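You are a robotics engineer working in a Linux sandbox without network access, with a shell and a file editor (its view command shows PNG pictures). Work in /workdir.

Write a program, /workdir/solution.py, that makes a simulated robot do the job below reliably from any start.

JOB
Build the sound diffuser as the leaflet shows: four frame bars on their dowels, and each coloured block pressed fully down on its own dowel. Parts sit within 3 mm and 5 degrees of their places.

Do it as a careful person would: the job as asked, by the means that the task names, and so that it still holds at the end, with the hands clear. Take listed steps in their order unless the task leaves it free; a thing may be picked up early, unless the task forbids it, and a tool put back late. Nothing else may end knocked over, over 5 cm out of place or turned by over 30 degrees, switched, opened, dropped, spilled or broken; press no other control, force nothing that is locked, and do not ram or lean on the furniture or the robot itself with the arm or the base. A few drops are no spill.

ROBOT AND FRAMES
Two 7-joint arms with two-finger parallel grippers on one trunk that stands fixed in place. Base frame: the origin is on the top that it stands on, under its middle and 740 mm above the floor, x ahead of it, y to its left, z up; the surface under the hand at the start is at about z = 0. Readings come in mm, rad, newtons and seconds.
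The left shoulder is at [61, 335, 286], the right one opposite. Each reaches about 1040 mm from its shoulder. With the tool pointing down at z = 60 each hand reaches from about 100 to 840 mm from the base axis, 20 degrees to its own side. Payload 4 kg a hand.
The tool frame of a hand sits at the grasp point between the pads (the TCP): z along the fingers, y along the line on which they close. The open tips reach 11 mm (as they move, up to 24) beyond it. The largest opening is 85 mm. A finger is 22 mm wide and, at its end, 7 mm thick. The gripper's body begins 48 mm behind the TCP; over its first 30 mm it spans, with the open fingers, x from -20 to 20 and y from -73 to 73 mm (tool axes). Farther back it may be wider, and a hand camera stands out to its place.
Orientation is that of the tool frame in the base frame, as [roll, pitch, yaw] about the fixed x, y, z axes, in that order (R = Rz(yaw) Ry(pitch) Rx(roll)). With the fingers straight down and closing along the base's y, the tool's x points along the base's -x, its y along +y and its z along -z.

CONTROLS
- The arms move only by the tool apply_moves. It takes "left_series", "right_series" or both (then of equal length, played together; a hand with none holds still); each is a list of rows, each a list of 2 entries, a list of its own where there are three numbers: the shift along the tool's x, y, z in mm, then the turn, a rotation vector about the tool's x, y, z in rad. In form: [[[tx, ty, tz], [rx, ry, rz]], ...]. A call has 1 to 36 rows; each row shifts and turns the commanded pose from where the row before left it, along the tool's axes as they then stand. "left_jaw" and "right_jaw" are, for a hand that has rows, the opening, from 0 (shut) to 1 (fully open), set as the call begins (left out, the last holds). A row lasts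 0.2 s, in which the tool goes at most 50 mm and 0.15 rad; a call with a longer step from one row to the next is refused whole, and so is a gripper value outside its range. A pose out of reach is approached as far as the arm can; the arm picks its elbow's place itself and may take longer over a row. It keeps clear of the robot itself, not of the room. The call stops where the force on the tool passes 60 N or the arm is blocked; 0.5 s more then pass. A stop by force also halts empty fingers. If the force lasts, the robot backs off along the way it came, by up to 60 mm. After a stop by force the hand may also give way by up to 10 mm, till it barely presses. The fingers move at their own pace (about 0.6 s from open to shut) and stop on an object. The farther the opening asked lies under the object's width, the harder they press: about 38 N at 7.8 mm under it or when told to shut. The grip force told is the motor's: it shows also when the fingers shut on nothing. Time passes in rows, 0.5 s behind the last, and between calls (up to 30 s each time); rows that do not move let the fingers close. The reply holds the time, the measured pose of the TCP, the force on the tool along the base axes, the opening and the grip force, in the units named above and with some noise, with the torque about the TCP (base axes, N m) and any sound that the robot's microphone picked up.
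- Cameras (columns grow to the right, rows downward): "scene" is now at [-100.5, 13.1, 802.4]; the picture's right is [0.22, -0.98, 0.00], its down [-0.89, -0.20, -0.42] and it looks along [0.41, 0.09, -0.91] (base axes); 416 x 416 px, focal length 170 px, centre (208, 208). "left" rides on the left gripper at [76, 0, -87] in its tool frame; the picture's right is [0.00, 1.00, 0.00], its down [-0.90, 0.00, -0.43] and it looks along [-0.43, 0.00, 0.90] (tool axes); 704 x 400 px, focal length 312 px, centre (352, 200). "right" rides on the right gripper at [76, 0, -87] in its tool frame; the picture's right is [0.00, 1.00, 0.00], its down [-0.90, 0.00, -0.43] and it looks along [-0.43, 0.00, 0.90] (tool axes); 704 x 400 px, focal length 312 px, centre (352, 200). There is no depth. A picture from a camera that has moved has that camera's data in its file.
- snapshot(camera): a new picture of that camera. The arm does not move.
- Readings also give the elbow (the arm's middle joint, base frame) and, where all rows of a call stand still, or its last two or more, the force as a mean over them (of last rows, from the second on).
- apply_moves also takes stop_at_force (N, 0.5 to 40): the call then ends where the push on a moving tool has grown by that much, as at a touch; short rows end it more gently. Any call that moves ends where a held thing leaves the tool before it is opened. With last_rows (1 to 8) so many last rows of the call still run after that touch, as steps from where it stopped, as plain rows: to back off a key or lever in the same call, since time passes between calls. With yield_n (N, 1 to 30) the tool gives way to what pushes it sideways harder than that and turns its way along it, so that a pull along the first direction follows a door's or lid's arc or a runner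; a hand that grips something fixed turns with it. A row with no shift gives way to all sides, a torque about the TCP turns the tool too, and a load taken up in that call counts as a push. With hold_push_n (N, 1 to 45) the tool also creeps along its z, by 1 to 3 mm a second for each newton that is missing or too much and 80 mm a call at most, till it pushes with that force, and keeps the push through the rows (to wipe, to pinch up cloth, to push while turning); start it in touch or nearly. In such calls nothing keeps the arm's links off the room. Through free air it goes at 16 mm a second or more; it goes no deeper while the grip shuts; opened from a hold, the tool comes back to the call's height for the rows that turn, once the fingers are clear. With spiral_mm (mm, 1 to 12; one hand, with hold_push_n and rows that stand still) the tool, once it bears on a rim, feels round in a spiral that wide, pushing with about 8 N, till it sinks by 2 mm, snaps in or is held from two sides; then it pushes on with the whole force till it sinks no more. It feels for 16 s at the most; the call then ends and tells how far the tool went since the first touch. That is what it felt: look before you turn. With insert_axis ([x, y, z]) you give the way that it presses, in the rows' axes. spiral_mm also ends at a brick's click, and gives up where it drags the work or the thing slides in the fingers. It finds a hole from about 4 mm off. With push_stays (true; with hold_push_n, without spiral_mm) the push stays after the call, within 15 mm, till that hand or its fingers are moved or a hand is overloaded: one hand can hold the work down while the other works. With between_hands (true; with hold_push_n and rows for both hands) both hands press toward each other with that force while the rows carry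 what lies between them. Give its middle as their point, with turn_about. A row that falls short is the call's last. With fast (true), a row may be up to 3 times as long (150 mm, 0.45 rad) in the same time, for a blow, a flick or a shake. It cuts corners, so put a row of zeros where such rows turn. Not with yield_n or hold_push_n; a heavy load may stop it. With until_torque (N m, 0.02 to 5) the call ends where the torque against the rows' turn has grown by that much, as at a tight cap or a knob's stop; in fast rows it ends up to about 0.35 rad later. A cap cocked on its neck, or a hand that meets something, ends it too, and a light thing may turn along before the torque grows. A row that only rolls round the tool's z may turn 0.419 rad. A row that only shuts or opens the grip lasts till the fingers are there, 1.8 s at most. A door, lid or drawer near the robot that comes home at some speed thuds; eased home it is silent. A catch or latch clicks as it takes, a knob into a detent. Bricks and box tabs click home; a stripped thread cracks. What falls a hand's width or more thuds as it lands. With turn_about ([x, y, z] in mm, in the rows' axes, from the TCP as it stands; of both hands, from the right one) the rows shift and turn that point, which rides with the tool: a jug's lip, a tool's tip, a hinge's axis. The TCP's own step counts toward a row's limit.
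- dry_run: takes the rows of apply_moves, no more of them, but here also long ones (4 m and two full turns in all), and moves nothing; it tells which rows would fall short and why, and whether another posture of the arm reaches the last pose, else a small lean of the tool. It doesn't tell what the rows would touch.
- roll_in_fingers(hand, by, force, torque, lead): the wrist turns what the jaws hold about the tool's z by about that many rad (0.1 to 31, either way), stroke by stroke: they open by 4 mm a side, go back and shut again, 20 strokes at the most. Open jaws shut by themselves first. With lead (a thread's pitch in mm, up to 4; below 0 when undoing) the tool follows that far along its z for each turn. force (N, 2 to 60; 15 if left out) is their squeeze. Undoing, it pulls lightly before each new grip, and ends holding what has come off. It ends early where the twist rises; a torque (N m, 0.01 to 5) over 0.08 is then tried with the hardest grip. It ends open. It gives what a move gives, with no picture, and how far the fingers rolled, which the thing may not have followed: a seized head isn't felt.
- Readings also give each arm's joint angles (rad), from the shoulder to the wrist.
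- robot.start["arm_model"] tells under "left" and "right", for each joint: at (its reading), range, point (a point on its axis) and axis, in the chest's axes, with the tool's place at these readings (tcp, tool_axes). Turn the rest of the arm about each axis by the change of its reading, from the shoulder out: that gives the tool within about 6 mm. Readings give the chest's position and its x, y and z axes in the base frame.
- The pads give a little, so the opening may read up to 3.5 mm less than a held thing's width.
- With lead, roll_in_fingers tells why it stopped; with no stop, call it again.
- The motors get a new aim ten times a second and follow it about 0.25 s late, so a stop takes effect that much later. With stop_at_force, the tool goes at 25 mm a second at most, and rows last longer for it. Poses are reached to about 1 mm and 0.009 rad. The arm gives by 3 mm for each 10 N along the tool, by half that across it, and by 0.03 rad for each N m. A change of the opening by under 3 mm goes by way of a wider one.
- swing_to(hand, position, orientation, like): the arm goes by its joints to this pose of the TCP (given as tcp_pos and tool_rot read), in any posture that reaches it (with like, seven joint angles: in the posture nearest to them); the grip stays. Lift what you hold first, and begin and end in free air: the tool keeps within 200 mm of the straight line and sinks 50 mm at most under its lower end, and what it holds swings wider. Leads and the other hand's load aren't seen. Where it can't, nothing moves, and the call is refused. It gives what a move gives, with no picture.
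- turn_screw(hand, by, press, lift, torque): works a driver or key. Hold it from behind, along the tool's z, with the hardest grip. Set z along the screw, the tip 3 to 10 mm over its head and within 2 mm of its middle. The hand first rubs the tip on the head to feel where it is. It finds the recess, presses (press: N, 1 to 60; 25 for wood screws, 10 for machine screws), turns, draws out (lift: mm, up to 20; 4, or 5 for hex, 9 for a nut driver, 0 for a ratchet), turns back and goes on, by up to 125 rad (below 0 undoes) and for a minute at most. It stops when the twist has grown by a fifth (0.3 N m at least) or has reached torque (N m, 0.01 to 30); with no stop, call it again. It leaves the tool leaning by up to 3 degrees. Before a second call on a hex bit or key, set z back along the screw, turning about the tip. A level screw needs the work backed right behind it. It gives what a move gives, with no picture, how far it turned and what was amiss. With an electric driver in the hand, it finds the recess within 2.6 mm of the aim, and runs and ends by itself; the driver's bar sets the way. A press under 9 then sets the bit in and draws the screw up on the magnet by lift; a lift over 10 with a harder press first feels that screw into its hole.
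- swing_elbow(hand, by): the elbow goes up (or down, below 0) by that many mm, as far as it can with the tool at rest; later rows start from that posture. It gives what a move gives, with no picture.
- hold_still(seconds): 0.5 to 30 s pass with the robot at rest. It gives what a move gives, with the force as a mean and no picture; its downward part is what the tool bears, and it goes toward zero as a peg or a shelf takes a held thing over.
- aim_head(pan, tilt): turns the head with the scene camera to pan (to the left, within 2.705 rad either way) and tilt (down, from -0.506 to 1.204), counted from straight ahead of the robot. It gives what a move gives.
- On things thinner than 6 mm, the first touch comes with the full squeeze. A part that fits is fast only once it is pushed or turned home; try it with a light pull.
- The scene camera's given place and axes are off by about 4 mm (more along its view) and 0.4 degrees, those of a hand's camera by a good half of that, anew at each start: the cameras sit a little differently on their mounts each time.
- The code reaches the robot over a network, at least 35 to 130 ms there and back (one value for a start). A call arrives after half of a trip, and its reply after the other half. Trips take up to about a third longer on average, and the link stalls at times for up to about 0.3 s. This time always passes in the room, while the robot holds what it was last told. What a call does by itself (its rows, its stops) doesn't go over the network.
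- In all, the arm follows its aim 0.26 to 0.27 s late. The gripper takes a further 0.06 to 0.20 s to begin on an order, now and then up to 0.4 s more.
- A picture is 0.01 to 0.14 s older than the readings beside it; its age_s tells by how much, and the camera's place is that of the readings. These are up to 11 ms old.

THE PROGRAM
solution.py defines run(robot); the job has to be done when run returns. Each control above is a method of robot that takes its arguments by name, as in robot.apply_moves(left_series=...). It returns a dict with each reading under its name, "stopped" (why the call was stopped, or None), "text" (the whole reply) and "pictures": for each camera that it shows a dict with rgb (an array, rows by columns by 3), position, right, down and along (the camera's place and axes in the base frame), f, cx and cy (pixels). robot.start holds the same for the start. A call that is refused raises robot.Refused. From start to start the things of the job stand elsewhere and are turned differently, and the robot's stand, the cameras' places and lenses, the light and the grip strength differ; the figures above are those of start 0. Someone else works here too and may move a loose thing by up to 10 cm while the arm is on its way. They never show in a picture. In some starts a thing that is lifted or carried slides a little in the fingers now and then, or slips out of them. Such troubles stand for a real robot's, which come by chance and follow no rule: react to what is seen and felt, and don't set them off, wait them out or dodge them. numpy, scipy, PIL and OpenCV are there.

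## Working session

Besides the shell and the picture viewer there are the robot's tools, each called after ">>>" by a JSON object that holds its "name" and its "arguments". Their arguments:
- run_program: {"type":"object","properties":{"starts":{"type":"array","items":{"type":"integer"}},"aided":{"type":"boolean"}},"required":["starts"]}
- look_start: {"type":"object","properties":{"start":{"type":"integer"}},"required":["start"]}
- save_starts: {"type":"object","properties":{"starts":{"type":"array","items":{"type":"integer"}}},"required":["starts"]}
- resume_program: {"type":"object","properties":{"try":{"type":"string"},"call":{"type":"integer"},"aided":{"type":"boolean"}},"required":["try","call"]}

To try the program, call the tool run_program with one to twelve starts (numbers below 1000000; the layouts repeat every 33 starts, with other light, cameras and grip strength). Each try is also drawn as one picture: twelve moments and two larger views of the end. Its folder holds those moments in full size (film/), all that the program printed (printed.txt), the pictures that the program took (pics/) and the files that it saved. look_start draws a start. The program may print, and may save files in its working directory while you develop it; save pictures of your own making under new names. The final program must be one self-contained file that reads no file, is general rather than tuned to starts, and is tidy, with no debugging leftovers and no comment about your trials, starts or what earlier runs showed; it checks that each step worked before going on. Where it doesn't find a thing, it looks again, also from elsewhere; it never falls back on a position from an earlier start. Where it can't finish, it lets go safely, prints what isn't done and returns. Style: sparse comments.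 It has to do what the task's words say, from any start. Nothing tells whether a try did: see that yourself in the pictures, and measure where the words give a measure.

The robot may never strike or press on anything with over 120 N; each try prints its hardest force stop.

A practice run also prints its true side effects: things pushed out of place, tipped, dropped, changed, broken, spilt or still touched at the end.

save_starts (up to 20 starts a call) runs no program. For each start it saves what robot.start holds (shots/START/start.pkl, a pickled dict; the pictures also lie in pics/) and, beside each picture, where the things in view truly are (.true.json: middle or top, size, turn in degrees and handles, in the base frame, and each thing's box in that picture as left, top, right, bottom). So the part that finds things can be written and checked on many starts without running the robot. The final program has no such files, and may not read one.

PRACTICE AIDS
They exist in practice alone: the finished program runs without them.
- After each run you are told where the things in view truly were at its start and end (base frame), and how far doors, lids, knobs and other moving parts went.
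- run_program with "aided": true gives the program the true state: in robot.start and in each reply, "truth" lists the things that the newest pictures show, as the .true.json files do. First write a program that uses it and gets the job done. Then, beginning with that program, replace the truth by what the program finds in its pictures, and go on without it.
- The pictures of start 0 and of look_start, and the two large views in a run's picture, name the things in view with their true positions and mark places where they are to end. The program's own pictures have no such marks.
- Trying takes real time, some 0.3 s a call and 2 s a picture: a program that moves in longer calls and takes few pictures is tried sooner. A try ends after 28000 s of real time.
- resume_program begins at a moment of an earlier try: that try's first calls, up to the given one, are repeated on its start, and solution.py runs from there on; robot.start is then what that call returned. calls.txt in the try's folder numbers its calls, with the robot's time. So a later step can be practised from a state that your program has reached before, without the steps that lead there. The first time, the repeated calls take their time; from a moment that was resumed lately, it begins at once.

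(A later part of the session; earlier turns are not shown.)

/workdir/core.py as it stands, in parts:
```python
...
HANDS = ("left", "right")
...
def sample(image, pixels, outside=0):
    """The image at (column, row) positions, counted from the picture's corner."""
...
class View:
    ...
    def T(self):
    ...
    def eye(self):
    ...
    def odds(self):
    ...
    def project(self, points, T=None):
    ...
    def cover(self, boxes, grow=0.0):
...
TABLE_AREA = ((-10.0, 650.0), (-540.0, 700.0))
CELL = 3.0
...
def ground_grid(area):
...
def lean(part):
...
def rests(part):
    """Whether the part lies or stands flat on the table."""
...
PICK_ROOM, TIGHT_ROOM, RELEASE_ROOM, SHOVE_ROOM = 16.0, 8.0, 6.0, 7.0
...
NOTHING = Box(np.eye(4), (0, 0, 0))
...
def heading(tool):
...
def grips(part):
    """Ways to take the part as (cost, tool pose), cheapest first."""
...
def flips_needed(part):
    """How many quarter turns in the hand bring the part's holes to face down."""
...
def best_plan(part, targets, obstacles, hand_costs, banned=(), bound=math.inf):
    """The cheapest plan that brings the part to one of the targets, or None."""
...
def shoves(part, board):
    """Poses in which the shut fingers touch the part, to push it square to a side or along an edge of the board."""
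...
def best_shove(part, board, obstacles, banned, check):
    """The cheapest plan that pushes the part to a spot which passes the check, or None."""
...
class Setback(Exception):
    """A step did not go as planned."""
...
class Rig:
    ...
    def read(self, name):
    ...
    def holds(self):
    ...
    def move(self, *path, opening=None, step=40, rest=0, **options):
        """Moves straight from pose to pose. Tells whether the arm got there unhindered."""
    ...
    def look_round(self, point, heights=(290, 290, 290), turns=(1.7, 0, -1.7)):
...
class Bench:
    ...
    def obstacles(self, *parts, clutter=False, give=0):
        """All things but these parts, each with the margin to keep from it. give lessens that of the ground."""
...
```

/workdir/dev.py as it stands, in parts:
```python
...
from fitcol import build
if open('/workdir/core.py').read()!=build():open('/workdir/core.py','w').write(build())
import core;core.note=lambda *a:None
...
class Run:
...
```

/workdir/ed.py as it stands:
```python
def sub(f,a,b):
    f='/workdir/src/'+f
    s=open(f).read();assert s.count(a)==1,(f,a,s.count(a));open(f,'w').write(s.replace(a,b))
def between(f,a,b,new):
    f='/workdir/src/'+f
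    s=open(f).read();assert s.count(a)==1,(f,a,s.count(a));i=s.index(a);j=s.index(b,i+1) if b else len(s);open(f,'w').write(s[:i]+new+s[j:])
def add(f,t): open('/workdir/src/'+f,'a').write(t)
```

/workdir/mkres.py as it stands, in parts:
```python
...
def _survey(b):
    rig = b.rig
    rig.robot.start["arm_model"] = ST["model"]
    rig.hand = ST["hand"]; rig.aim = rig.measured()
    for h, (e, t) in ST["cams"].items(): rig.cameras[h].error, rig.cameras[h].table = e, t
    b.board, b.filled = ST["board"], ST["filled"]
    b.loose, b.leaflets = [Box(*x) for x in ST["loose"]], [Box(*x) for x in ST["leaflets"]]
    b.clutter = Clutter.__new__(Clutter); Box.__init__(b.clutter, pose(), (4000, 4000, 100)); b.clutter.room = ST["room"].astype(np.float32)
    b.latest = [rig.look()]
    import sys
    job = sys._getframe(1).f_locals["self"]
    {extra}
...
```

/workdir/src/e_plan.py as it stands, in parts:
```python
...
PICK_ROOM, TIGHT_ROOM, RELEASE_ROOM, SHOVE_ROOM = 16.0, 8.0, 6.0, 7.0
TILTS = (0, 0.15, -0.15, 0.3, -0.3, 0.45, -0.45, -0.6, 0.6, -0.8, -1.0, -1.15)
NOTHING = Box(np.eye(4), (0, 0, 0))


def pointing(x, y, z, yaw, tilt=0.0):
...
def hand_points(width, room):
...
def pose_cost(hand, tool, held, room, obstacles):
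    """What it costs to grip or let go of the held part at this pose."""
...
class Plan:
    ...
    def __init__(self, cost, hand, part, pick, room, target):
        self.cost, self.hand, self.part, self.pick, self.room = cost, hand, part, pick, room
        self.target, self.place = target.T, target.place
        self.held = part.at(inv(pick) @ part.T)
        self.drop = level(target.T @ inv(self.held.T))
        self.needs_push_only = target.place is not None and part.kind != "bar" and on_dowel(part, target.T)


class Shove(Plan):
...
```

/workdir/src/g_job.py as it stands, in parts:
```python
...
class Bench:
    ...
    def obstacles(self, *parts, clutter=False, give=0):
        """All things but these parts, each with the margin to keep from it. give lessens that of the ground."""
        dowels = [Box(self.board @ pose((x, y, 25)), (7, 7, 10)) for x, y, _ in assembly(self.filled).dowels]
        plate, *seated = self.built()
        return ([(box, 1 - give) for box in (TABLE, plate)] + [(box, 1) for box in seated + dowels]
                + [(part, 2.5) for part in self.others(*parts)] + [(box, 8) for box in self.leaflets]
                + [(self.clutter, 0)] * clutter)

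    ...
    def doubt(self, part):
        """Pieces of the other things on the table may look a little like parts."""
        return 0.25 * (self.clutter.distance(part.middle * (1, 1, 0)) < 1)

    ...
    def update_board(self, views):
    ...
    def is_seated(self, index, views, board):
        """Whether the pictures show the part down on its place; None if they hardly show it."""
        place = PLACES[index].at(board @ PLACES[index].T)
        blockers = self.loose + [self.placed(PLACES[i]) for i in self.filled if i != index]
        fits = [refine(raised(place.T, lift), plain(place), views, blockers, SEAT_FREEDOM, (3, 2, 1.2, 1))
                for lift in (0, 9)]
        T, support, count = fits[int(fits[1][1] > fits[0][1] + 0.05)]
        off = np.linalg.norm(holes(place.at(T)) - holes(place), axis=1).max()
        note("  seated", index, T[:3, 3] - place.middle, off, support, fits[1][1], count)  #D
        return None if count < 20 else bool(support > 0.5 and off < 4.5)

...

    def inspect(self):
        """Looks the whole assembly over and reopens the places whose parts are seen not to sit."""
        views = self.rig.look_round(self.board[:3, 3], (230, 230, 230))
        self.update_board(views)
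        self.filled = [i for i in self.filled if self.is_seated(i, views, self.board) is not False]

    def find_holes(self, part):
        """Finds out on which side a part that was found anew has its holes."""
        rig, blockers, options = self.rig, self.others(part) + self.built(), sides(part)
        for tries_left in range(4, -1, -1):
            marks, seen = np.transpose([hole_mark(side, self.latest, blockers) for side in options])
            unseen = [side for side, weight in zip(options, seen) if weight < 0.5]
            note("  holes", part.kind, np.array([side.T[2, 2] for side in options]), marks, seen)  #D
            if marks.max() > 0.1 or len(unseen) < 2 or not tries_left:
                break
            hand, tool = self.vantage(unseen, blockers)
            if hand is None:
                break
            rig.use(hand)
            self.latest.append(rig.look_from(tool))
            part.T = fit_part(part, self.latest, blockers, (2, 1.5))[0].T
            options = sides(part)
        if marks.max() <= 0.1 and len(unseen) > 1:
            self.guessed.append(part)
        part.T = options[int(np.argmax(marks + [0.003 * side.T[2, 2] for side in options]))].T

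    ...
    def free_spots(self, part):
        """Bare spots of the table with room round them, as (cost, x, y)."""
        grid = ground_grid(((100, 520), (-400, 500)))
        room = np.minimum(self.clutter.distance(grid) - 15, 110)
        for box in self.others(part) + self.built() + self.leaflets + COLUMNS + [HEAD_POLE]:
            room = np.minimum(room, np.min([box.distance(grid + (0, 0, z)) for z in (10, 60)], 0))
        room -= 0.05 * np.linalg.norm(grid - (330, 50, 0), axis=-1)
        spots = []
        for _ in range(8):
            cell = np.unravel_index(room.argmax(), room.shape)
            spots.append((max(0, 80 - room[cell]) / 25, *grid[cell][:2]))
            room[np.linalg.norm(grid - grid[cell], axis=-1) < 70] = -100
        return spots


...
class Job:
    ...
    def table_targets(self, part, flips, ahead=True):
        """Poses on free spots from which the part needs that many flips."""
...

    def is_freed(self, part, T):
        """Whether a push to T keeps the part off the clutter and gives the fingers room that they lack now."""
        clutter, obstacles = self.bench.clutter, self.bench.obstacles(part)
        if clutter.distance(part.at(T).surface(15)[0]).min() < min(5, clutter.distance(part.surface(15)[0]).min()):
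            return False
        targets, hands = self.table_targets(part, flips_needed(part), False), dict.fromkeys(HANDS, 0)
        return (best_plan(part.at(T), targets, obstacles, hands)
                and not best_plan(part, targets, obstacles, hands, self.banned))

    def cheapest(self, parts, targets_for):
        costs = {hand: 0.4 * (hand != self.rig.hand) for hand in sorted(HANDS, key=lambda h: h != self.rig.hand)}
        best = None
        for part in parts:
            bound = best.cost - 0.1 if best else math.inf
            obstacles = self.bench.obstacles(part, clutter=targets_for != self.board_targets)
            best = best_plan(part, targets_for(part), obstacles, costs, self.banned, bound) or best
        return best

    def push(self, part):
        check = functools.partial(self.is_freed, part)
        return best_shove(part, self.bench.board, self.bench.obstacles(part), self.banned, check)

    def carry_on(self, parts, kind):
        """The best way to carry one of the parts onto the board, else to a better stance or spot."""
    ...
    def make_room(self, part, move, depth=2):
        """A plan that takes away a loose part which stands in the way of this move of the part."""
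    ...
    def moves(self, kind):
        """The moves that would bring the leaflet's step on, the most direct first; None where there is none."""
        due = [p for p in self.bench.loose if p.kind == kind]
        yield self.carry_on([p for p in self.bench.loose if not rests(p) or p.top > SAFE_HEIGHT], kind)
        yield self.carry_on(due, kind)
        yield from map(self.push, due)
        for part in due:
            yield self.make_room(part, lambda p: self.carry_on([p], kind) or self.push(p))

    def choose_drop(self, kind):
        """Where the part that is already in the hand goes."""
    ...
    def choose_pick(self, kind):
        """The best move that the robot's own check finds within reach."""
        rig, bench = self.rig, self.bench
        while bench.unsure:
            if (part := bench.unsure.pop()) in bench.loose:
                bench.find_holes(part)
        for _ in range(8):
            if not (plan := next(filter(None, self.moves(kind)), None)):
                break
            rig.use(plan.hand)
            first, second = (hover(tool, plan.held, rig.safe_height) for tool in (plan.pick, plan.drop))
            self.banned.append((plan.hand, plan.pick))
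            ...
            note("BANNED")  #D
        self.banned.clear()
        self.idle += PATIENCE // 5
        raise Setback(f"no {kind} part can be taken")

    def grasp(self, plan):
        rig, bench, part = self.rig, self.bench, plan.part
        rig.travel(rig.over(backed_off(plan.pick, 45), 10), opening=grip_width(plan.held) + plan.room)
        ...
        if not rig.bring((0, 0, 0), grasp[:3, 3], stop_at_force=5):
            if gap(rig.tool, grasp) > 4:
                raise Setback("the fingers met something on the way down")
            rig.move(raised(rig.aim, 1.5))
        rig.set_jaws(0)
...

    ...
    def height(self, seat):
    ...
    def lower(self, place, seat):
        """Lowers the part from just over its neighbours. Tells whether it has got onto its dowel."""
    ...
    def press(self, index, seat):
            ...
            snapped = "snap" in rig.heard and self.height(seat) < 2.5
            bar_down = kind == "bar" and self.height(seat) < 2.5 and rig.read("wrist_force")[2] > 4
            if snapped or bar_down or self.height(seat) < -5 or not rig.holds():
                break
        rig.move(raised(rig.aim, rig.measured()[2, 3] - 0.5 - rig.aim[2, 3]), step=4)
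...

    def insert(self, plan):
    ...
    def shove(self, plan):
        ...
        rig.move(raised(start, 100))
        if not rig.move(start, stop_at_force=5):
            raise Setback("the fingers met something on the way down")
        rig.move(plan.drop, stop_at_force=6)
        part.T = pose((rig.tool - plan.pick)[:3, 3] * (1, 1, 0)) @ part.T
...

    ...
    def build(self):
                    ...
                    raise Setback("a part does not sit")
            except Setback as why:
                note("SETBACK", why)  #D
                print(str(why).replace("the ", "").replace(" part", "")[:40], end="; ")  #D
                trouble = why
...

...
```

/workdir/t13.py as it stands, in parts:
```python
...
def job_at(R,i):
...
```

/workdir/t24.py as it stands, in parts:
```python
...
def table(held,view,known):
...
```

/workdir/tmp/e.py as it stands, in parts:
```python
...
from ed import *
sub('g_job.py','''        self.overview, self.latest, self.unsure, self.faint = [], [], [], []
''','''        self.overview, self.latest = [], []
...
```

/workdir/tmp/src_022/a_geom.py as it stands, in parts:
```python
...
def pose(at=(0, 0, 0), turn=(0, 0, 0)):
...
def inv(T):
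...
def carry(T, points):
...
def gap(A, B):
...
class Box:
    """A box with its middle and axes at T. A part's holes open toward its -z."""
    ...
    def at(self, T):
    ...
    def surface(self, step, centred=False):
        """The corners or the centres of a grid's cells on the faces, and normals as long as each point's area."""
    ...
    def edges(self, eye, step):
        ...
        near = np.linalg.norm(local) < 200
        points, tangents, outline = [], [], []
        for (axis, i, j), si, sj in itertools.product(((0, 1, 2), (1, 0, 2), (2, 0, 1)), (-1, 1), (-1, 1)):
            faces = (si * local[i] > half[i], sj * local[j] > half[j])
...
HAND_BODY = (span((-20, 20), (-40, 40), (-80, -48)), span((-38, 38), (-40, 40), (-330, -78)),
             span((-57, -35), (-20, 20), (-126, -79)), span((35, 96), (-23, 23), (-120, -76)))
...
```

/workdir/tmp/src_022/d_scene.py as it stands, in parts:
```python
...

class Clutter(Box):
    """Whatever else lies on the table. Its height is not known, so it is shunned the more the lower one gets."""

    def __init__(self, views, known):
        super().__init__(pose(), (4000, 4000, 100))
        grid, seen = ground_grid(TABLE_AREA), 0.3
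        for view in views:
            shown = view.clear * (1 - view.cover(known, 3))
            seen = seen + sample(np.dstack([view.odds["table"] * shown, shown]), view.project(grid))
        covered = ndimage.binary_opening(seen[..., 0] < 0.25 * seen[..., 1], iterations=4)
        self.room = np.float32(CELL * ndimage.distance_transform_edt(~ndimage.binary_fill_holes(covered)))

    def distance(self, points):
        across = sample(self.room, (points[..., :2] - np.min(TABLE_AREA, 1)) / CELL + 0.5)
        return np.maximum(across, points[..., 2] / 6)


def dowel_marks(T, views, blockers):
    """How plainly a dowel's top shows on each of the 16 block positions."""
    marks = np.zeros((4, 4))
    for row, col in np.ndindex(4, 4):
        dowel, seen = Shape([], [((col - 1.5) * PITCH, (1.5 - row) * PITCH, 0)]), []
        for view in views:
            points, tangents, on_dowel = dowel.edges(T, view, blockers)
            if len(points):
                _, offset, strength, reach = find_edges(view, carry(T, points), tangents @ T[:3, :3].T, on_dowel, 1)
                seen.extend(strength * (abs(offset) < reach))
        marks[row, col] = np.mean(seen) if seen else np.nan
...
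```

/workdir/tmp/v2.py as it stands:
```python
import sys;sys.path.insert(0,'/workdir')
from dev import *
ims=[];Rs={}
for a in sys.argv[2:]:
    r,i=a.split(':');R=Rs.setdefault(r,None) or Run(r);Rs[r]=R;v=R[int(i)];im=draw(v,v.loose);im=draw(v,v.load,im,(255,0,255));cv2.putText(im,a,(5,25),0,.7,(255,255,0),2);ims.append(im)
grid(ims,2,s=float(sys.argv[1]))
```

```bash
cd /workdir && cp -r src tmp/src_026 && cat > tmp/e1.py <<'EOF'
import sys; sys.path.insert(0,'/workdir')
from ed import *
# A
sub('a_geom.py',"        points, tangents, outline = [], [], []\n","        points, tangents, outline = [np.zeros((0, 3))], [np.zeros((0, 3))], [np.zeros(0, bool)]\n")
# B
sub('g_job.py',"        T, support, count = fits[int(fits[1][1] > fits[0][1] + 0.05)]\n",
"        T, support, count = fits[int(fits[1][1] - fits[0][1] > max(0.05, 6 / max(fits[0][2], 1)))]\n")
between('g_job.py',"    def inspect(self):","    def find_holes",'''    def inspect(self):
        """Looks the whole assembly over and reopens the places whose parts are twice seen not to sit."""
        views, doubted = [], self.filled
        for turns in ((1.7, 0, -1.7), (-2.2, -0.85, 0.85)):
            if doubted:
                views += self.rig.look_round(self.board[:3, 3], (230, 230, 230), turns)
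                self.update_board(views)
                doubted = [i for i in doubted if self.is_seated(i, views, self.board) is False]
        self.filled = [i for i in self.filled if i not in doubted]

''')
# C
between('d_scene.py',"class Clutter(Box):","def dowel_marks",'''class Clutter(Box):
    """Whatever else lies on the table. It is barred up to the height at which it was felt, and shunned above."""

    def __init__(self, views, known):
        super().__init__(pose(), (4000, 4000, 100))
        grid, seen = ground_grid(TABLE_AREA), 0.3
        for view in views:
            shown = view.clear * (1 - view.cover(known, 3))
            seen = seen + sample(np.dstack([view.odds["table"] * shown, shown]), view.project(grid))
        covered = ndimage.binary_opening(seen[..., 0] < 0.25 * seen[..., 1], iterations=4)
        self.room = np.float32(CELL * ndimage.distance_transform_edt(~ndimage.binary_fill_holes(covered)))
        self.height = 0.0

    def across(self, points):
        return sample(self.room, (points[..., :2] - np.min(TABLE_AREA, 1)) / CELL + 0.5) - 1

    def distance(self, points):
        return np.maximum(self.across(points), (points[..., 2] - self.height) / 6)

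    def feel(self, points):
        """Takes note that a hand with these points could go no lower."""
        lowest = points[self.across(points) < 0, 2].min(initial=math.inf)
        if lowest < 80:
            self.height = max(self.height, lowest + 5)


''')
sub('g_job.py',"                + [(self.clutter, 0)] * clutter)","                + [(self.clutter, 0)] * bool(clutter or self.clutter.height))")
sub('g_job.py',"        return 0.25 * (self.clutter.distance(part.middle * (1, 1, 0)) < 1)","        return 0.25 * (self.clutter.across(part.middle) < 0)")
sub('g_job.py',"        room = np.minimum(self.clutter.distance(grid) - 15, 110)","        room = np.minimum(self.clutter.across(grid) - 14, 110)")
sub('g_job.py','''            if gap(rig.tool, grasp) > 4:
                raise Setback("the fingers met something on the way down")
''','''            if gap(rig.tool, grasp) > 4:
                raise self.blocked()
''')
sub('g_job.py','''        if not rig.move(start, stop_at_force=5):
            raise Setback("the fingers met something on the way down")
''','''        if not rig.move(start, stop_at_force=5):
            raise self.blocked()
''')
sub('g_job.py','''    def grasp(self, plan):
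''','''    def blocked(self):
        self.bench.clutter.feel(carry(self.rig.tool, hand_points(round(self.rig.read("width")), 0)))
        return Setback("the fingers met something on the way down")

    def grasp(self, plan):
''')
sub('g_job.py','''        self.banned.clear()
''','''        self.banned, bench.clutter.height = [], 0.0
''')
# E
sub('e_plan.py','''        held = part.at(inv(pick) @ part.T)
        cost, room = pose_cost(hand, pick, held, PICK_ROOM, obstacles), PICK_ROOM
''','''        held = part.at(inv(pick) @ part.T)
        if held.distance(BODY_POINTS).min() < 3:
            continue
        cost, room = pose_cost(hand, pick, held, PICK_ROOM, obstacles), PICK_ROOM
''')
sub('e_plan.py','''NOTHING = Box(np.eye(4), (0, 0, 0))
''','''NOTHING = Box(np.eye(4), (0, 0, 0))
BODY_POINTS = np.vstack([box.surface(14)[0] for box in HAND_BODY])
''')
# firm press
sub('g_job.py','''            bar_down = kind == "bar" and self.height(seat) < 2.5 and rig.read("wrist_force")[2] > 4
            if snapped or bar_down or self.height(seat) < -5 or not rig.holds():
''','''            home = (snapped or kind == "bar" and self.height(seat) < 2.5) and rig.read("wrist_force")[2] > 8
            if home or self.height(seat) < -5 or not rig.holds():
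''')
sub('g_job.py','''        except Setback as why:
            print("Stopped:", why)
''','''        except Exception as why:
            import traceback; traceback.print_exc()  #D
            print("Stopped:", why)
''')
EOF
python tmp/e1.py && python mk.py && cat dev.py && ./lg.sh 026_start17 | tail -30
```

```text
1939 lines
import sys,glob,pickle,numpy as np,cv2,time
from fitcol import build
if open('/workdir/core.py').read()!=build():open('/workdir/core.py','w').write(build())
import core;core.note=lambda *a:None
from core import *
from col0 import truth
np.set_printoptions(precision=2,suppress=True,linewidth=170)
def load(i):
    D=pickle.load(open(f'/workdir/data/s{i}.pkl','rb'))
    cams={h:Camera(h) for h in HANDS};V=[]
    for p in D['shots']:
        v=View(p,cams[p['hand']],p['state'][p['hand']+'_width'],arm_links(D['start']['arm_model'],p['state']));v.tag=p['tag'];v.hand=p['hand'];V.append(v)
    for h in HANDS:cams[h].table=table_colour([v for v in V if v.hand==h and v.tag=='survey'])
    T=[]
    for t in truth(D):
        k=t['name'].split()[0];k={'frame':'bar','diffuser':'board'}.get(k,k)
        T.append(Box(flat(*t['centre'][:2],SIZE[k][2]/2,np.radians(t['yaw'])),SIZE[k],k))
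    return V,cams,T
IDS=[0,1,3,4,10,12,13,15,17,25,26,32]
PAL={'table':(120,110,60),'board':(255,0,255),'bar':(200,40,40),'white':(255,255,255),'orange':(255,160,0),'teal':(0,220,220),'black':(0,0,255)}
def oddsim(v): return (sum(v.odds[k][...,None]*np.array(c) for k,c in PAL.items())*(.35+.65*v.clear[...,None])).astype(np.uint8)
def grid(ims,n,name='tmp/m.png',s=1):
    ims=list(ims)+[ims[0]*0]*(-len(ims)%n)
    M=np.vstack([np.hstack(ims[i:i+n]) for i in range(0,len(ims),n)])
    cv2.imwrite('/workdir/'+name,cv2.resize(M,None,fx=s,fy=s,interpolation=cv2.INTER_AREA if s<1 else cv2.INTER_CUBIC)[...,::-1])
def fitcolours(sets):
    rng=np.random.default_rng(0);X={k:[] for k in PAL}
    for V,T in sets:
        for v in V:
            lab=np.zeros((400,704),np.uint8);K=list(PAL)
            for t in sorted(T,key=lambda t:-np.linalg.norm(t.middle-v.eye)-1000*(t.kind=='board')):
                m=v.cover([t]).astype(np.uint8);lab[cv2.dilate(m,np.ones((5,5)))>0]=9;lab[cv2.erode(m,np.ones((5,5)))>0]=K.index(t.kind)
            r,u=np.mgrid[:400,:704];d=np.stack([(u-351.5)/v.f,(r-199.5)/v.f,np.ones_like(u)],-1)@v.T[:3,:3].T;P=v.eye-d*(v.eye[2]/d[...,2:])
            by=[t for t in T if t.kind=='board'][0].middle[1]
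            lab[(lab==0)&~((P[...,0]>30)&(P[...,0]<460)&(P[...,1]>by-330)&(P[...,1]<by+300))]=9
            lab[v.clear<1]=9;F=log_colour(v.rgb)-v.camera.table
            for j,k in enumerate(K):
                x=F[lab==j]
                if len(x)>50:X[k].append(x[rng.integers(len(x),size=200)])
    out=''
    for k in PAL:
        x=np.vstack(X[k]).astype(float);w=np.ones(len(x))
        for it in range(30):
            m=w@x/w.sum();C=((x-m).T*w)@(x-m)/w.sum();d2=((x-m)@np.linalg.inv(C)*(x-m)).sum(1);w=10/(7+d2)*(d2<30)
        s=np.sqrt(np.diag(C));R=C/np.outer(s,s);f=lambda a,n:tuple(round(float(q),n) for q in a)
        out+=f'    "{k}": ({f(m,3)}, {f(s,3)}, {f([R[0,1],R[0,2],R[1,2]],2)}),\n'
    open('/workdir/colours.txt','w').write(out);print(out)
class Run:
    def __init__(s,pat):
        s.dir=sorted(glob.glob(f'/workdir/runs/{pat}' if 'start' in pat else f'/workdir/runs/{pat}*'))[-1];s.D=pickle.load(open(s.dir+'/views.pkl','rb'));s.cams={h:Camera(h) for h in HANDS}
        for h,(e,t) in s.D['cams'].items():s.cams[h].error,s.cams[h].table=e,t
        s.n=len(s.D['views'])
    def __getitem__(s,i):
        d=s.D['views'][i];g=d['given']
        p=dict(rgb=cv2.imdecode(d['jpg'],1),f=d['f'],cx=352,cy=200,position=g[:3,3],right=g[:3,0],down=g[:3,1],along=g[:3,2])
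        v=View(p,s.cams[d['hand']],d['reading'][d['hand']+'_width'],arm_links(s.D['model'],d['reading']));v.hand=d['hand'];v.reading=d['reading']
        st=d['state'] or s.D['views'][i-1]['state'];v.board,v.filled=st['board'],st['filled'];v.loose=[Box(*b) for b in st['loose']];v.leaflets=[Box(*b) for b in st['leaflets']]
        v.held=st['held'] and Box(*st['held']);v.load=[v.held.at(v.tool@v.held.T)] if v.held else []
        v.built=[b.at(v.board@b.T) for b in assembly(v.filled).boxes] if v.board is not None else []
        return v
def draw(v,boxes,im=None,col=(0,255,0)):
    im=v.rgb.copy() if im is None else im
    for b in boxes:
        c=b.corners()
        if carry(inv(v.T),c)[:,2].min()<10:continue
        p=np.round((v.project(c)-.5)*8).astype(int)
        for i in range(8):
            for j in(1,2,4):
                if not i&j:cv2.line(im,tuple(p[i]),tuple(p[i|j]),col,1,cv2.LINE_AA,3)
    return im
def rv(T):return 1000*Rotation.from_matrix(T[:3,:3]).as_rotvec()
def showfit(v,T,sh,bl,im=None,reach=1.5):
    im=cv2.resize(v.rgb,None,fx=2,fy=2,interpolation=cv2.INTER_CUBIC) if im is None else im
    p,t,d=sh.edges(T,v,bl);w=carry(T,p);n,o,st,r=find_edges(v,w,t@T[:3,:3].T,d,reach);px=v.project(w)
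    for a,b,s_ in zip(px,px+n*o[:,None],st):
        f=lambda a:tuple(np.round((2*a-.5)*8).astype(int))
        cv2.line(im,f(a),f(b),(255,0,0),1,cv2.LINE_AA,3);cv2.circle(im,f(a),8,(0,255,0) if s_>.2 else(0,0,255),-1,cv2.LINE_AA,3)
    return im
PLAN teal right [297 258 42] 12 [327 118 62] 1.0 (-0.67, 0.0) (-3.12, -0.0) [0 0 36.21] 16.0 
PLAN teal right [221 270 42] 14 [293 42 62] 2.9 (-1.28, 0.0) (-3.11, -0.0) [0 0 44.21] 16.0 
PLAN black right [101 -70 55] 15 [364 156 75] 0.0 (-1.44, 0.0) (-3.11, -0.0) [0 0 42.71] 16.0 
INJECT 12 16 [326.22 123.81 248.4 ]
SETBACK the black part slipped out
refound [('black', ([319, 119, 162]), ([-0, 0, 1]), np.float64(0.9))] {'black': 1}
 holes black [1 -1] [0.04 0 ] [0 6.46]
PLAN black right [319 119 162] 15 [364 156 75] 0.0 (-2.77, -0.0) (-3.12, -0.0) [0 0 42.71] 16.0 
PLAN black right [388 -74 55] 16 [330 43 75] 0.0 (-1.61, 0.0) (-3.11, -0.0) [0 0 42.71] 16.0 
INJECT 1 15 [388.47 -75.46 269.1 ]
SETBACK the black part slipped out
refound [('black', ([322, -75, 18]), ([1, -0, 0]), np.float64(0.88))] {'black': 1}
 holes black [0 -0] [0.04 0.04] [0 0]
 holes black [0 -0] [0.04 0.01] [0 0.54]
PLAN black left [429 264 55] 16 [330 43 75] 0.4 (-1.59, 0.0) (-3.11, -0.0) [0 0 42.71] 16.0 
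PLAN black left [322 -75 18] None [400 -127 55] 6.2 (0.04, -0.8) (-2.36, 0.77) [2.51 0 17.05] 16.0 
INJECT 35 43 [387.66 -134.76 237.49]
SETBACK the black part slipped out
refound [('black', ([525, -36, 56]), ([-0.39, 0.59, 0.71]), np.float64(0.48))] {'black': 1}
 holes black [0.71 -0.71] [0.04 0.04] [0 0]
 holes black [0.72 -0.72] [0.04 0.39] [0 1.07]
SETBACK no black part can be taken
refound [] {}
SETBACK no black part can be taken
refound [] {}
SETBACK no black part can be taken
refound [] {}
SETBACK no black part can be taken
refound [] {}
SETBACK no black part can be taken
```

```bash
cd /workdir && python tmp/v2.py 0.7 026_start17:115 026_start17:116 026_start17:117 026_start17:118
```

```text
(no output)
```

```bash
cd /workdir && grep -nE "pic |INJECT|refound|SETBACK|holes" runs/026_start17/log.txt | awk -F: '{printf "%s | ", $2}' | sed 's/  */ /g' | tail -c 2500; echo; cat tmp/v2.py
```

```text
 -0.14 -0.99] [0.04 0.01 0.01 0. ] [0. 0.93 0.43 6.4 ] | pic 25 | holes bar [ 0.99 0.13 -0.13 -0.99] [0.04 0.01 0.01 0. ] [0. 0.94 1.23 9.49] | pic 26 | pic 27 | pic 28 | pic 29 | pic 30 | pic 31 | pic 32 | pic 33 | pic 34 | pic 35 | pic 36 | pic 37 | INJECT 16 29 [312.58 38.49 196.04] | SETBACK the bar part slipped out | pic 38 | pic 39 | pic 40 | refound [('bar', array([353., -10., 42.]), array([-0.38, 0.93, 0.01]), np.float64(0.71))] {'bar' | holes bar [ 0.01 -0.93 0.93 -0.01] [0.04 0. 0.04 0.01] [0. 2.44 0. 0.25] | pic 41 | holes bar [ 0. -0.92 0.92 -0. ] [0.01 0. 0.04 0.02] [1.28 4.81 0. 0.25] | pic 42 | holes bar [ 0. -0.92 0.92 -0. ] [0.01 0. 0.04 0.01] [1.28 6.77 0. 1.02] | pic 43 | pic 44 | pic 45 | pic 46 | pic 47 | pic 48 | pic 49 | pic 50 | pic 51 | pic 52 | pic 53 | pic 54 | pic 55 | pic 56 | pic 57 | pic 58 | pic 59 | pic 60 | pic 61 | pic 62 | pic 63 |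 pic 64 | pic 65 | pic 66 | pic 67 | pic 68 | pic 69 | pic 70 | pic 71 | pic 72 | pic 73 | pic 74 | pic 75 | pic 76 | pic 77 | pic 78 | pic 79 | pic 80 | pic 81 | pic 82 | pic 83 | pic 84 | pic 85 | pic 86 | pic 87 | pic 88 | pic 89 | pic 90 | pic 91 | pic 92 | pic 93 | INJECT 12 16 [326.22 123.81 248.4 ] | SETBACK the black part slipped out | pic 94 | pic 95 | pic 96 | refound [('black', array([319., 119., 162.]), array([-0., 0., 1.]), np.float64(0.9))] {'black' | holes black [ 1. -1.] [0.04 0. ] [0. 6.46] | pic 97 | pic 98 | pic 99 | pic 100 | pic 101 | pic 102 | INJECT 1 15 [388.47 -75.46 269.1 ] | SETBACK the black part slipped out | pic 103 | pic 104 | pic 105 | refound [('black', array([322., -75., 18.]), array([ 1., -0., 0.]), np.float64(0.88))] {'black' | holes black [ 0. -0.] [0.04 0.04] [0. 0.] | pic 106 | holes black [ 0. -0.] [0.04 0.01] [0. 0.54] | pic 107 | pic 108 | pic 109 | pic 110 | pic 111 | pic 112 | INJECT 35 43 [ 387.66 -134.76 237.49] | SETBACK the black part slipped out | pic 113 | pic 114 | pic 115 | refound [('black', array([525., -36., 56.]), array([-0.39, 0.59, 0.71]), np.float64(0.48))] {'black' | holes black [ 0.71 -0.71] [0.04 0.04] [0. 0.] | pic 116 | holes black [ 0.72 -0.72] [0.04 0.39] [0. 1.07] | SETBACK no black part can be taken | pic 117 | pic 118 | pic 119 | refound [] {} | SETBACK no black part can be taken | pic 120 | pic 121 | pic 122 | refound [] {} | SETBACK no black part can be taken | pic 123 | pic 124 | pic 125 | refound [] {} | SETBACK no black part can be taken | pic 126 | pic 127 | pic 128 | refound [] {} | SETBACK no black part can be taken | 
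import sys;sys.path.insert(0,'/workdir')
from dev import *
ims=[];Rs={}
for a in sys.argv[2:]:
    r,i=a.split(':');R=Rs.setdefault(r,None) or Run(r);Rs[r]=R;v=R[int(i)];im=draw(v,v.loose);im=draw(v,v.load,im,(255,0,255));cv2.putText(im,a,(5,25),0,.7,(255,255,0),2);ims.append(im)
grid(ims,2,s=float(sys.argv[1]))
```

View /workdir/tmp/m.png

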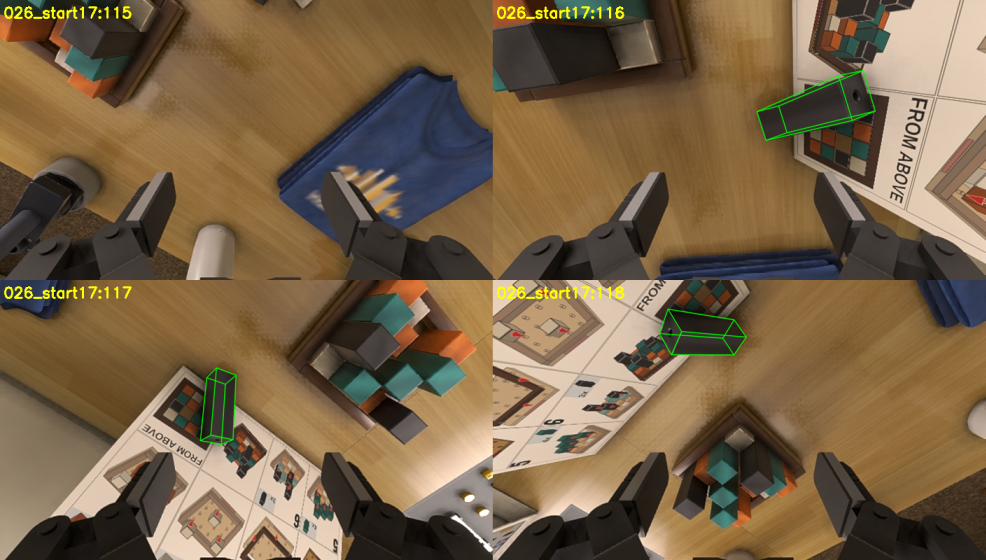

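```bash
cd /workdir && cat > tmp/t40.py <<'EOF'
import sys;sys.path.insert(0,'/workdir')
from t13 import *
R=Run('026_start17');j=job_at(R,117);b=j.bench
p=b.loose[0];print(p.kind,p.middle,p.bottom,p.T[:3,:3],[ (l.middle, l.distance(p.surface(9)[0]).min()) for l in b.leaflets])
obs=b.obstacles(p)
for own,tool,way in shoves(p,b.board):
    r=[]
    for hand in HANDS:
        r.append(pose_cost(hand,pose(-SHOVE_ROOM*way)@tool,NOTHING,0,obs))
    if min(r)<99 : print(round(own,1),tool[:3,3].round(),np.round(heading(tool),2),way.round(2),np.round(r,1),round(part_d:=p.distance(carry(tool,hand_points(0,0))).min(),1))
pl=best_shove(p,b.board,obs,[],lambda T:True);print(pl and (pl.cost,pl.hand,pl.pick[:3,3],pl.target[:3,3]))
n=0
for own,pick in grips(p):
    held=p.at(inv(pick)@p.T)
    for h in HANDS:
        for m in (8,3):
            o=[(bx,m if bx in b.leaflets else mm) for bx,mm in obs]
            c=pose_cost(h,pick,held,TIGHT_ROOM,o)
            if c<99 and n<20: n+=1;print('grip',h,m,round(own,1),round(c,1),pick[:3,3].round(),np.round(heading(pick),2),pick[2,1].round(2))
EOF
python tmp/t40.py
```

```text
black [524.11 -37.21  56.99] 0.14532346127527518 [[-0.21  0.81 -0.55]
 [ 0.9  -0.06 -0.43]
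 [-0.38 -0.58 -0.72]] [(array([594.65,  92.  , 143.44]), np.float64(-16.596369349908116)), (array([591.64, 714.04, 143.44]), np.float64(498.2603559826205))]
0.0 [506.   7.  51.] [ 0.22 -0.35] [ 0.22 -0.97  0.  ] [2.9 3.5] -4.0
0.5 [498.   2.  51.] [ 0.22 -0.35] [ 0.22 -0.97  0.  ] [0.2 1. ] 1.4
0.5 [498.   2.  51.] [-2.92  0.35] [ 0.22 -0.97  0.  ] [0.7 1.5] 1.4
0.0 [462. -33.  31.] [ 1.5 -0. ] [ 1.   -0.07 -0.  ] [0.  0.1] 1.4
0.5 [462. -41.  31.] [ 1.5 -0. ] [ 1.   -0.07 -0.  ] [0.  0.1] 1.9
0.5 [469. -25.  31.] [ 1.5 -0. ] [ 1.   -0.07 -0.  ] [0.  0.1] -3.0
0.0 [463. -24.  30.] [1.5  0.35] [ 1.   -0.07 -0.  ] [1.6 2.9] 1.8
0.5 [462. -32.  30.] [1.5  0.35] [ 1.   -0.07 -0.  ] [1.6 2.8] 0.4
0.5 [470. -17.  30.] [1.5  0.35] [ 1.   -0.07 -0.  ] [1.6 2.8] -1.2
0.0 [462. -41.  30.] [ 1.5  -0.35] [ 1.   -0.07 -0.  ] [1.6 1.7] -2.3
0.5 [461. -49.  30.] [ 1.5  -0.35] [ 1.   -0.07 -0.  ] [1.6 1.7] -0.9
0.5 [468. -33.  30.] [ 1.5  -0.35] [ 1.   -0.07 -0.  ] [1.6 1.7] -7.2
0.0 [462. -33.  31.] [-1.64 -0.  ] [ 1.   -0.07 -0.  ] [0. 0.] 1.4
0.5 [462. -41.  31.] [-1.64 -0.  ] [ 1.   -0.07 -0.  ] [0. 0.] 1.9
0.5 [469. -25.  31.] [-1.64 -0.  ] [ 1.   -0.07 -0.  ] [0. 0.] -3.0
0.0 [462. -41.  30.] [-1.64  0.35] [ 1.   -0.07 -0.  ] [2.3 1.7] -2.3
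0.5 [461. -49.  30.] [-1.64  0.35] [ 1.   -0.07 -0.  ] [2.4 1.7] -0.9
0.5 [468. -33.  30.] [-1.64  0.35] [ 1.   -0.07 -0.  ] [2.3 1.7] -7.2
0.0 [463. -24.  30.] [-1.64 -0.35] [ 1.   -0.07 -0.  ] [1.6 1.6] 1.8
0.5 [462. -32.  30.] [-1.64 -0.35] [ 1.   -0.07 -0.  ] [1.6 1.6] 0.4
0.5 [470. -17.  30.] [-1.64 -0.35] [ 1.   -0.07 -0.  ] [1.6 1.6] -1.2
0.0 [469. -80.  31.] [ 2.23 -0.  ] [0.79 0.62 0.  ] [0. 0.] -0.3
0.5 [474. -87.  31.] [ 2.23 -0.  ] [0.79 0.62 0.  ] [0. 0.] -0.2
0.5 [464. -74.  31.] [ 2.23 -0.  ] [0.79 0.62 0.  ] [0. 0.] -1.3
0.0 [464. -74.  30.] [2.23 0.35] [0.79 0.62 0.  ] [4.1 1.6] 2.7
0.5 [469. -80.  30.] [2.23 0.35] [0.79 0.62 0.  ] [3.7 1.6] 0.1
0.5 [459. -68.  30.] [2.23 0.35] [0.79 0.62 0.  ] [4.4 1.6] 4.4
0.0 [474. -87.  30.] [ 2.23 -0.35] [0.79 0.62 0.  ] [3.4 1.6] 0.7
0.5 [479. -93.  30.] [ 2.23 -0.35] [0.79 0.62 0.  ] [4.6 2. ] 1.6
0.5 [469. -81.  30.] [ 2.23 -0.35] [0.79 0.62 0.  ] [2.7 1.6] -1.5
0.0 [469. -80.  31.] [-0.91 -0.  ] [0.79 0.62 0.  ] [inf  0.] -0.3
0.5 [474. -87.  31.] [-0.91 -0.  ] [0.79 0.62 0.  ] [inf  0.] -0.2
0.5 [464. -74.  31.] [-0.91 -0.  ] [0.79 0.62 0.  ] [inf  0.] -1.3
0.0 [474. -87.  30.] [-0.91  0.35] [0.79 0.62 0.  ] [inf 1.6] 0.7
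0.5 [479. -93.  30.] [-0.91  0.35] [0.79 0.62 0.  ] [inf  2.] 1.6
0.5 [469. -81.  30.] [-0.91  0.35] [0.79 0.62 0.  ] [inf 1.6] -1.5
0.0 [464. -74.  30.] [-0.91 -0.35] [0.79 0.62 0.  ] [inf 1.6] 2.7
0.5 [469. -80.  30.] [-0.91 -0.35] [0.79 0.62 0.  ] [inf 1.6] 0.1
0.5 [459. -68.  30.] [-0.91 -0.35] [0.79 0.62 0.  ] [inf 1.6] 4.4
2.0 [523.  17. 110.] [ 0.03 -0.  ] [ 0.03 -1.    0.  ] [2.9 2.7] 1.2
2.5 [515.  11. 110.] [ 0.03 -0.  ] [ 0.03 -1.    0.  ] [0.8 0.8] 2.9
2.0 [514.  17. 109.] [ 0.03 -0.35] [ 0.03 -1.    0.  ] [0.2 0.2] 2.8
2.5 [507.  10. 109.] [ 0.03 -0.35] [ 0.03 -1.    0.  ] [0.2 0.2] 6.4
2.5 [522.  17. 109.] [ 0.03 -0.35] [ 0.03 -1.    0.  ] [0.8 0.8] 1.1
2.0 [514.  17. 109.] [-3.11  0.35] [ 0.03 -1.    0.  ] [0.2 0.2] 2.8
2.5 [507.  10. 109.] [-3.11  0.35] [ 0.03 -1.    0.  ] [0.2 0.2] 6.4
2.5 [522.  17. 109.] [-3.11  0.35] [ 0.03 -1.    0.  ] [1.2 1.2] 1.1
2.0 [462. -39.  31.] [ 1.6 -0. ] [1.   0.03 0.  ] [0. 0.] 1.1
2.5 [462. -47.  31.] [ 1.6 -0. ] [1.   0.03 0.  ] [0. 0.] 0.6
2.5 [461. -31.  31.] [ 1.6 -0. ] [1.   0.03 0.  ] [0. 0.] 1.9
2.0 [461. -31.  30.] [1.6  0.35] [1.   0.03 0.  ] [1.6 2.4] 1.0
2.5 [462. -39.  30.] [1.6  0.35] [1.   0.03 0.  ] [1.6 2.4] 1.4
2.5 [461. -23.  30.] [1.6  0.35] [1.   0.03 0.  ] [1.6 2.4] 4.4
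2.0 [462. -47.  30.] [ 1.6  -0.35] [1.   0.03 0.  ] [1.6 1.6] -4.0
2.5 [462. -55.  30.] [ 1.6  -0.35] [1.   0.03 0.  ] [1.6 1.6] -2.4
2.5 [462. -39.  30.] [ 1.6  -0.35] [1.   0.03 0.  ] [1.6 1.6] -3.4
2.0 [462. -39.  31.] [-1.54 -0.  ] [1.   0.03 0.  ] [0.2 0. ] 1.1
2.5 [462. -47.  31.] [-1.54 -0.  ] [1.   0.03 0.  ] [0.2 0. ] 0.6
2.5 [461. -31.  31.] [-1.54 -0.  ] [1.   0.03 0.  ] [0.1 0. ] 1.9
2.0 [462. -47.  30.] [-1.54  0.35] [1.   0.03 0.  ] [2.8 1.6] -4.0
2.5 [462. -55.  30.] [-1.54  0.35] [1.   0.03 0.  ] [2.9 1.6] -2.4
2.5 [462. -39.  30.] [-1.54  0.35] [1.   0.03 0.  ] [2.8 1.6] -3.4
2.0 [461. -31.  30.] [-1.54 -0.35] [1.   0.03 0.  ] [1.6 1.6] 1.0
2.5 [462. -39.  30.] [-1.54 -0.35] [1.   0.03 0.  ] [1.6 1.6] 1.4
2.5 [461. -23.  30.] [-1.54 -0.35] [1.   0.03 0.  ] [1.6 1.6] 4.4
(2.545, 'left', array([514.47,  17.07, 108.57]), array([524.91, -67.19,  56.99]))
```

```bash
cd /workdir && cat > tmp/e2.py <<'EOF'
import sys; sys.path.insert(0,'/workdir')
from ed import *
between('g_job.py',"    def is_freed(self, part, T):","    def cheapest",'''    def spares_clutter(self, part, T):
        before, after = (self.bench.clutter.distance(box.surface(15)[0]).min() for box in (part, part.at(T)))
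        return after >= min(5, before)

    def is_freed(self, part, T):
        """Whether a push to T keeps the part off the clutter and gives the fingers room that they lack now."""
        if not self.spares_clutter(part, T):
            return False
        targets, hands = self.table_targets(part, flips_needed(part), False), dict.fromkeys(HANDS, 0)
        obstacles = self.bench.obstacles(part)
        return (best_plan(part.at(T), targets, obstacles, hands)
                and not best_plan(part, targets, obstacles, hands, self.banned))

''')
sub('g_job.py','''    def push(self, part):
        check = functools.partial(self.is_freed, part)
''','''    def push(self, part, check=None):
        check = functools.partial(check or self.is_freed, part)
''')
sub('g_job.py','''            yield self.make_room(part, lambda p: self.carry_on([p], kind) or self.push(p))
''','''            yield self.make_room(part, lambda p: self.carry_on([p], kind) or self.push(p))
        yield from (self.push(part, self.spares_clutter) for part in due if not rests(part))
''')
EOF
python tmp/e2.py && sed -i 's/b.clutter.room = ST\["room"\].astype(np.float32)/b.clutter.room = ST["room"].astype(np.float32); b.clutter.height = 0.0/' mkres.py && python mkres.py 026_start17 117 && grep -n snapshot runs/026_start17/calls.txt | sed -n '116,119p' | cut -c1-120; grep -n snapshot runs/026_start21/calls.txt | wc -l; grep -nE "pic |SETBACK|PLAN" runs/026_start21/log.txt | awk -F: '{printf "%s | ", $2}' | sed 's/  */ /g; s/array//g' | head -c 3500
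```

```text
1944 lines
572:572 1007.2 s snapshot
574:574 1010.8 s snapshot
576:576 1020.8 s snapshot
578:578 1025.2 s snapshot
335
 pic 0 | pic 1 | pic 2 | pic 3 | pic 4 | pic 5 | pic 6 | pic 7 | pic 8 | pic 9 | pic 10 | pic 11 | pic 12 | pic 13 | pic 14 | pic 15 | pic 16 | pic 17 | pic 18 | pic 19 | pic 20 | PLAN bar left [118. -67. 9.] 1 [260. 219. 29.] 2.8 (1.66, -0.3) (-3.11, -0.3) [ 0.66 0. 21.79] 16.0 | pic 21 | pic 22 | SETBACK the bar part slipped out | pic 23 | pic 24 | pic 25 | pic 26 | PLAN bar right [296. 21. 33.] 1 [262. 220. 29.] 2.1 (-1.22, -0.09) (-3.12, -0.3) [ 0.66 0. 21.79] 16.0 | pic 27 | pic 28 | SETBACK the bar part slipped out | pic 29 | pic 30 | pic 31 | pic 32 | pic 33 | PLAN bar right [284. 169. 39.] 2 [188. 124. 29.] 2.0 (0.52, -0.15) (-1.54, -0.15) [-12.52 0. 22.61] 16.0 | pic 34 | pic 35 | pic 36 | pic 37 | pic 38 | PLAN bar left [ 269. -198. 9.] 1 [260. 220. 29.] 3.2 (-0.06, -0.3) (-3.11, -0.3) [ 0.66 0. 21.79] 16.0 | pic 39 | pic 40 | SETBACK the bar part slipped out | pic 41 | pic 42 | pic 43 | pic 44 | pic 45 | PLAN bar left [269. 412. 9.] 1 [262. 219. 29.] 2.8 (3.14, -0.3) (-3.12, -0.3) [ 0.66 0. 21.79] 16.0 | pic 46 | pic 47 | pic 48 | pic 49 | pic 50 | PLAN bar left [ 271. -246. 9.] 3 [284. 52. 29.] 2.9 (-0.01, -0.15) (-3.11, -0.15) [13.19 0. 18.72] 16.0 | pic 51 | pic 52 | SETBACK the fingers met something on the way down | pic 53 | pic 54 | pic 55 | PLAN bar left [ 272. -246. 9.] 3 [285. 51. 29.] 2.9 (3.14, -0.15) (-3.12, -0.15) [13.19 0. 18.72] 16.0 | pic 56 | pic 57 | SETBACK the fingers met something on the way down | pic 58 | pic 59 | pic 60 | PLAN bar right [ 271. -246. 9.] 3 [285. 51. 29.] 3.2 (3.14, -0.3) (0.03, -0.3) [ 0.66 0. 21.79] 16.0 | pic 61 | pic 62 | SETBACK the fingers met something on the way down | pic 63 | pic 64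 | pic 65 | PLAN bar right [ 270. -246. 9.] 3 [282. 51. 29.] 3.6 (-3.14, -0.45) (0.03, -0.45) [ 0.98 -0. 22.87] 16.0 | pic 66 | pic 67 | SETBACK the fingers met something on the way down | pic 68 | pic 69 | pic 70 | PLAN bar left [ 270. -246. 9.] 3 [282. 51. 29.] 3.8 (0.0, -0.3) (-3.11, -0.3) [13.08 -0. 17.95] 16.0 | pic 71 | pic 72 | SETBACK the fingers met something on the way down | pic 73 | pic 74 | pic 75 | PLAN bar left [ 271. -246. 9.] 3 [285. 51. 29.] 3.4 (3.14, -0.3) (-3.12, -0.3) [13.08 0. 17.95] 16.0 | pic 76 | pic 77 | SETBACK the fingers met something on the way down | pic 78 | pic 79 | pic 80 | PLAN bar left [ 271. -246. 9.] 3 [284. 51. 29.] 3.3 (-0.0, -0.15) (-3.12, -0.15) [-25.37 0. 24.55] 16.0 | pic 81 | pic 82 | SETBACK the fingers met something on the way down | pic 83 | pic 84 | pic 85 | PLAN bar left [ 271. -246. 9.] 3 [285. 51. 29.] 3.3 (3.14, -0.15) (-3.12, -0.15) [-25.37 0. 24.55] 16.0 | pic 86 | pic 87 | SETBACK the fingers met something on the way down | pic 88 | pic 89 | pic 90 | PLAN bar left [ 271. -246. 9.] 3 [285. 51. 29.] 3.5 (-0.0, 0.15) (0.03, 0.15) [-13.19 0. 18.72] 16.0 | pic 91 | pic 92 | SETBACK the fingers met something on the way down | pic 93 | pic 94 | pic 95 | PLAN bar left [ 271. -246. 9.] 3 [285. 51. 29.] 3.5 (3.14, 0.15) (0.02, 0.15) [-13.19 0. 18.72] 16.0 | pic 96 | pic 97 | SETBACK the fingers met something on the way down | pic 98 | pic 99 | pic 100 | PLAN bar left [ 271. -246. 9.] 3 [285. 51. 29.] 3.5 (-0.0, 0.0) (-3.12, -0.0) [ 0. 0. 22.99] 16.0 | pic 101 | pic 102 | SETBACK the fingers met something on the way down | pic 103 | pic 104 | pic 105 | PLAN bar left [ 271. -246. 9.] 3 [285. 51. 29.] 3.5 (3.14, 0.0) (0.02, -0.0) [ 0. 0. 22.99] 16.0 | pic 106 | pic 107 | SETBACK the fingers met something on the way down | pic 108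 | pic 109 | pic 110 | PLAN 
```

>>> {"name": "resume_program", "arguments": {"try": "026_start17", "call": 576}}

```text
start 17: the program ran to its end; ended at 1148 s after 41 calls; force stops 0; side effects: none; picture: runs/027_start17/film.png
truly, at the start (base frame, mm): diffuser back board middle [309.0, 99.0, 15.0], turned -88.0 degrees; frame bar middle [330.0, 375.0, 9.0], turned -172.0 degrees; frame bar middle [266.0, -145.0, 9.0], turned 179.0 degrees; frame bar middle [398.0, 461.0, 9.0], turned -1.0 degrees; frame bar middle [228.0, -205.0, 9.0], turned 179.0 degrees; white block middle [455.0, 203.0, 18.0], turned -27.0 degrees; white block middle [175.0, -55.0, 18.0], turned 55.0 degrees; orange block middle [477.0, 23.0, 30.0], turned -149.0 degrees; orange block middle [456.0, 383.0, 30.0], turned -18.0 degrees; orange block middle [157.0, 155.0, 30.0], turned 14.0 degrees; orange block middle [112.0, 242.0, 30.0], turned 9.0 degrees; teal block middle [252.0, -94.0, 43.0], turned 151.0 degrees; teal block middle [297.0, 258.0, 43.0], turned 142.0 degrees; teal block middle [318.0, -45.0, 43.0], turned 44.0 degrees; teal block middle [221.0, 269.0, 43.0], turned -74.0 degrees; black block middle [101.0, -70.0, 55.0], turned -83.0 degrees
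truly, at the end (base frame, mm): diffuser back board middle [309.0, 99.0, 15.0], turned -88.0 degrees; frame bar middle [321.0, 14.0, 29.0], turned -178.0 degrees; frame bar middle [298.0, 183.0, 29.0], turned 2.0 degrees; frame bar middle [225.0, 88.0, 29.0], turned -89.0 degrees; frame bar middle [394.0, 111.0, 29.0], turned 92.0 degrees; white block middle [327.0, 156.0, 38.0], turned 2.0 degrees; white block middle [254.0, 79.0, 38.0], turned 91.0 degrees; white block middle [367.0, 44.0, 38.0], turned -178.0 degrees; orange block middle [365.0, 119.0, 50.0], turned 92.0 degrees; orange block middle [291.0, 80.0, 50.0], turned -179.0 degrees; orange block middle [252.0, 153.0, 50.0], turned -88.0 degrees; orange block middle [255.0, 41.0, 50.0], turned 1.0 degrees; teal block middle [289.0, 155.0, 63.0], turned -178.0 degrees; teal block middle [328.0, 118.0, 63.0], turned 2.0 degrees; teal block middle [366.0, 82.0, 63.0], turned 1.0 degrees; teal block middle [292.0, 42.0, 63.0], turned -178.0 degrees
no black can be taken; no black can be taken; no black can be taken; no black can be taken; no black can be taken; Traceback (most recent call last):
  File "solution.py", line 1872, in run
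    stage()
    ~~~~~^^
  File "solution.py", line 1857, in build
    raise trouble or Setback("no headway was made")
  File "solution.py", line 1846, in build
    self.advance()
    ~~~~~~~~~~~~^^
  File "solution.py", line 1813, in advance
    plan = self.choose_drop(kind) if holding else self.choose_pick(kind)
                                                  ~~~~~~~~~~~~~~~~^^^^^^
  File "solution.py", line 1623, in choose_pick
    raise Setback(f"no {kind} part can be taken")
<run_path>.Setback: no black part can be taken
Stopped: no black part can be taken
Not fitted: black
```

```bash
cd /workdir && grep -vE "^      mv" runs/027_start17/log.txt | head -30; cat > tmp/t41.py <<'EOF'
import sys;sys.path.insert(0,'/workdir')
from t13 import *
R=Run('026_start17');j=job_at(R,117);b=j.bench
p=b.loose[0];print(rests(p),lean(p))
print(b.clutter.distance(p.surface(15)[0]).min())
for dy in (30,60,90): print(b.clutter.distance(p.at(pose((0,-dy,0))@p.T).surface(15)[0]).min())
print(j.push(p,j.spares_clutter))
cv2.imwrite('/workdir/tmp/m.png',np.uint8(np.clip(b.clutter.room*4,0,255)).T[::-1,::-1].repeat(2,0).repeat(2,1))
EOF
python tmp/t41.py
```

```text
    pic 0
PLAN black(push) left [524. -37.  57.] None [525. -67.  57.] 2.5 (-3.11, 0.35) (-3.11, 0.35) [-10.01  54.52  51.26] 0 
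    pic 1
  part [-0.92 -0.26 -1.47] 0.93 0.95
    pic 2
    pic 3
    pic 4
update board [309.    99.13] -88.39 0.9 1368
gone black [524.6  -65.02  54.52] 0.17
refound [('black', array([524., -46.,  58.]), array([0.58, 0.23, 0.78]), np.float64(0.57))] {'black': 1}
  holes black [ 0.78 -0.78] [0.04 0.65] [0.   1.61]
SETBACK no black part can be taken
    pic 5
    pic 6
    pic 7
update board [309.21  99.26] -88.43 0.89 1386
refound [] {}
SETBACK no black part can be taken
    pic 8
    pic 9
    pic 10
update board [309.04  99.24] -88.4 0.9 1432
refound [] {}
SETBACK no black part can be taken
    pic 11
    pic 12
    pic 13
update board [309.2   99.18] -88.45 0.91 1465
refound [] {}
SETBACK no black part can be taken
False 0.7691586936880892
3.3173276030845877
3.3173276030845877
3.3173276030845877
4.963881116187275
<core.Shove object at 0x7f8038ef85f0>
```

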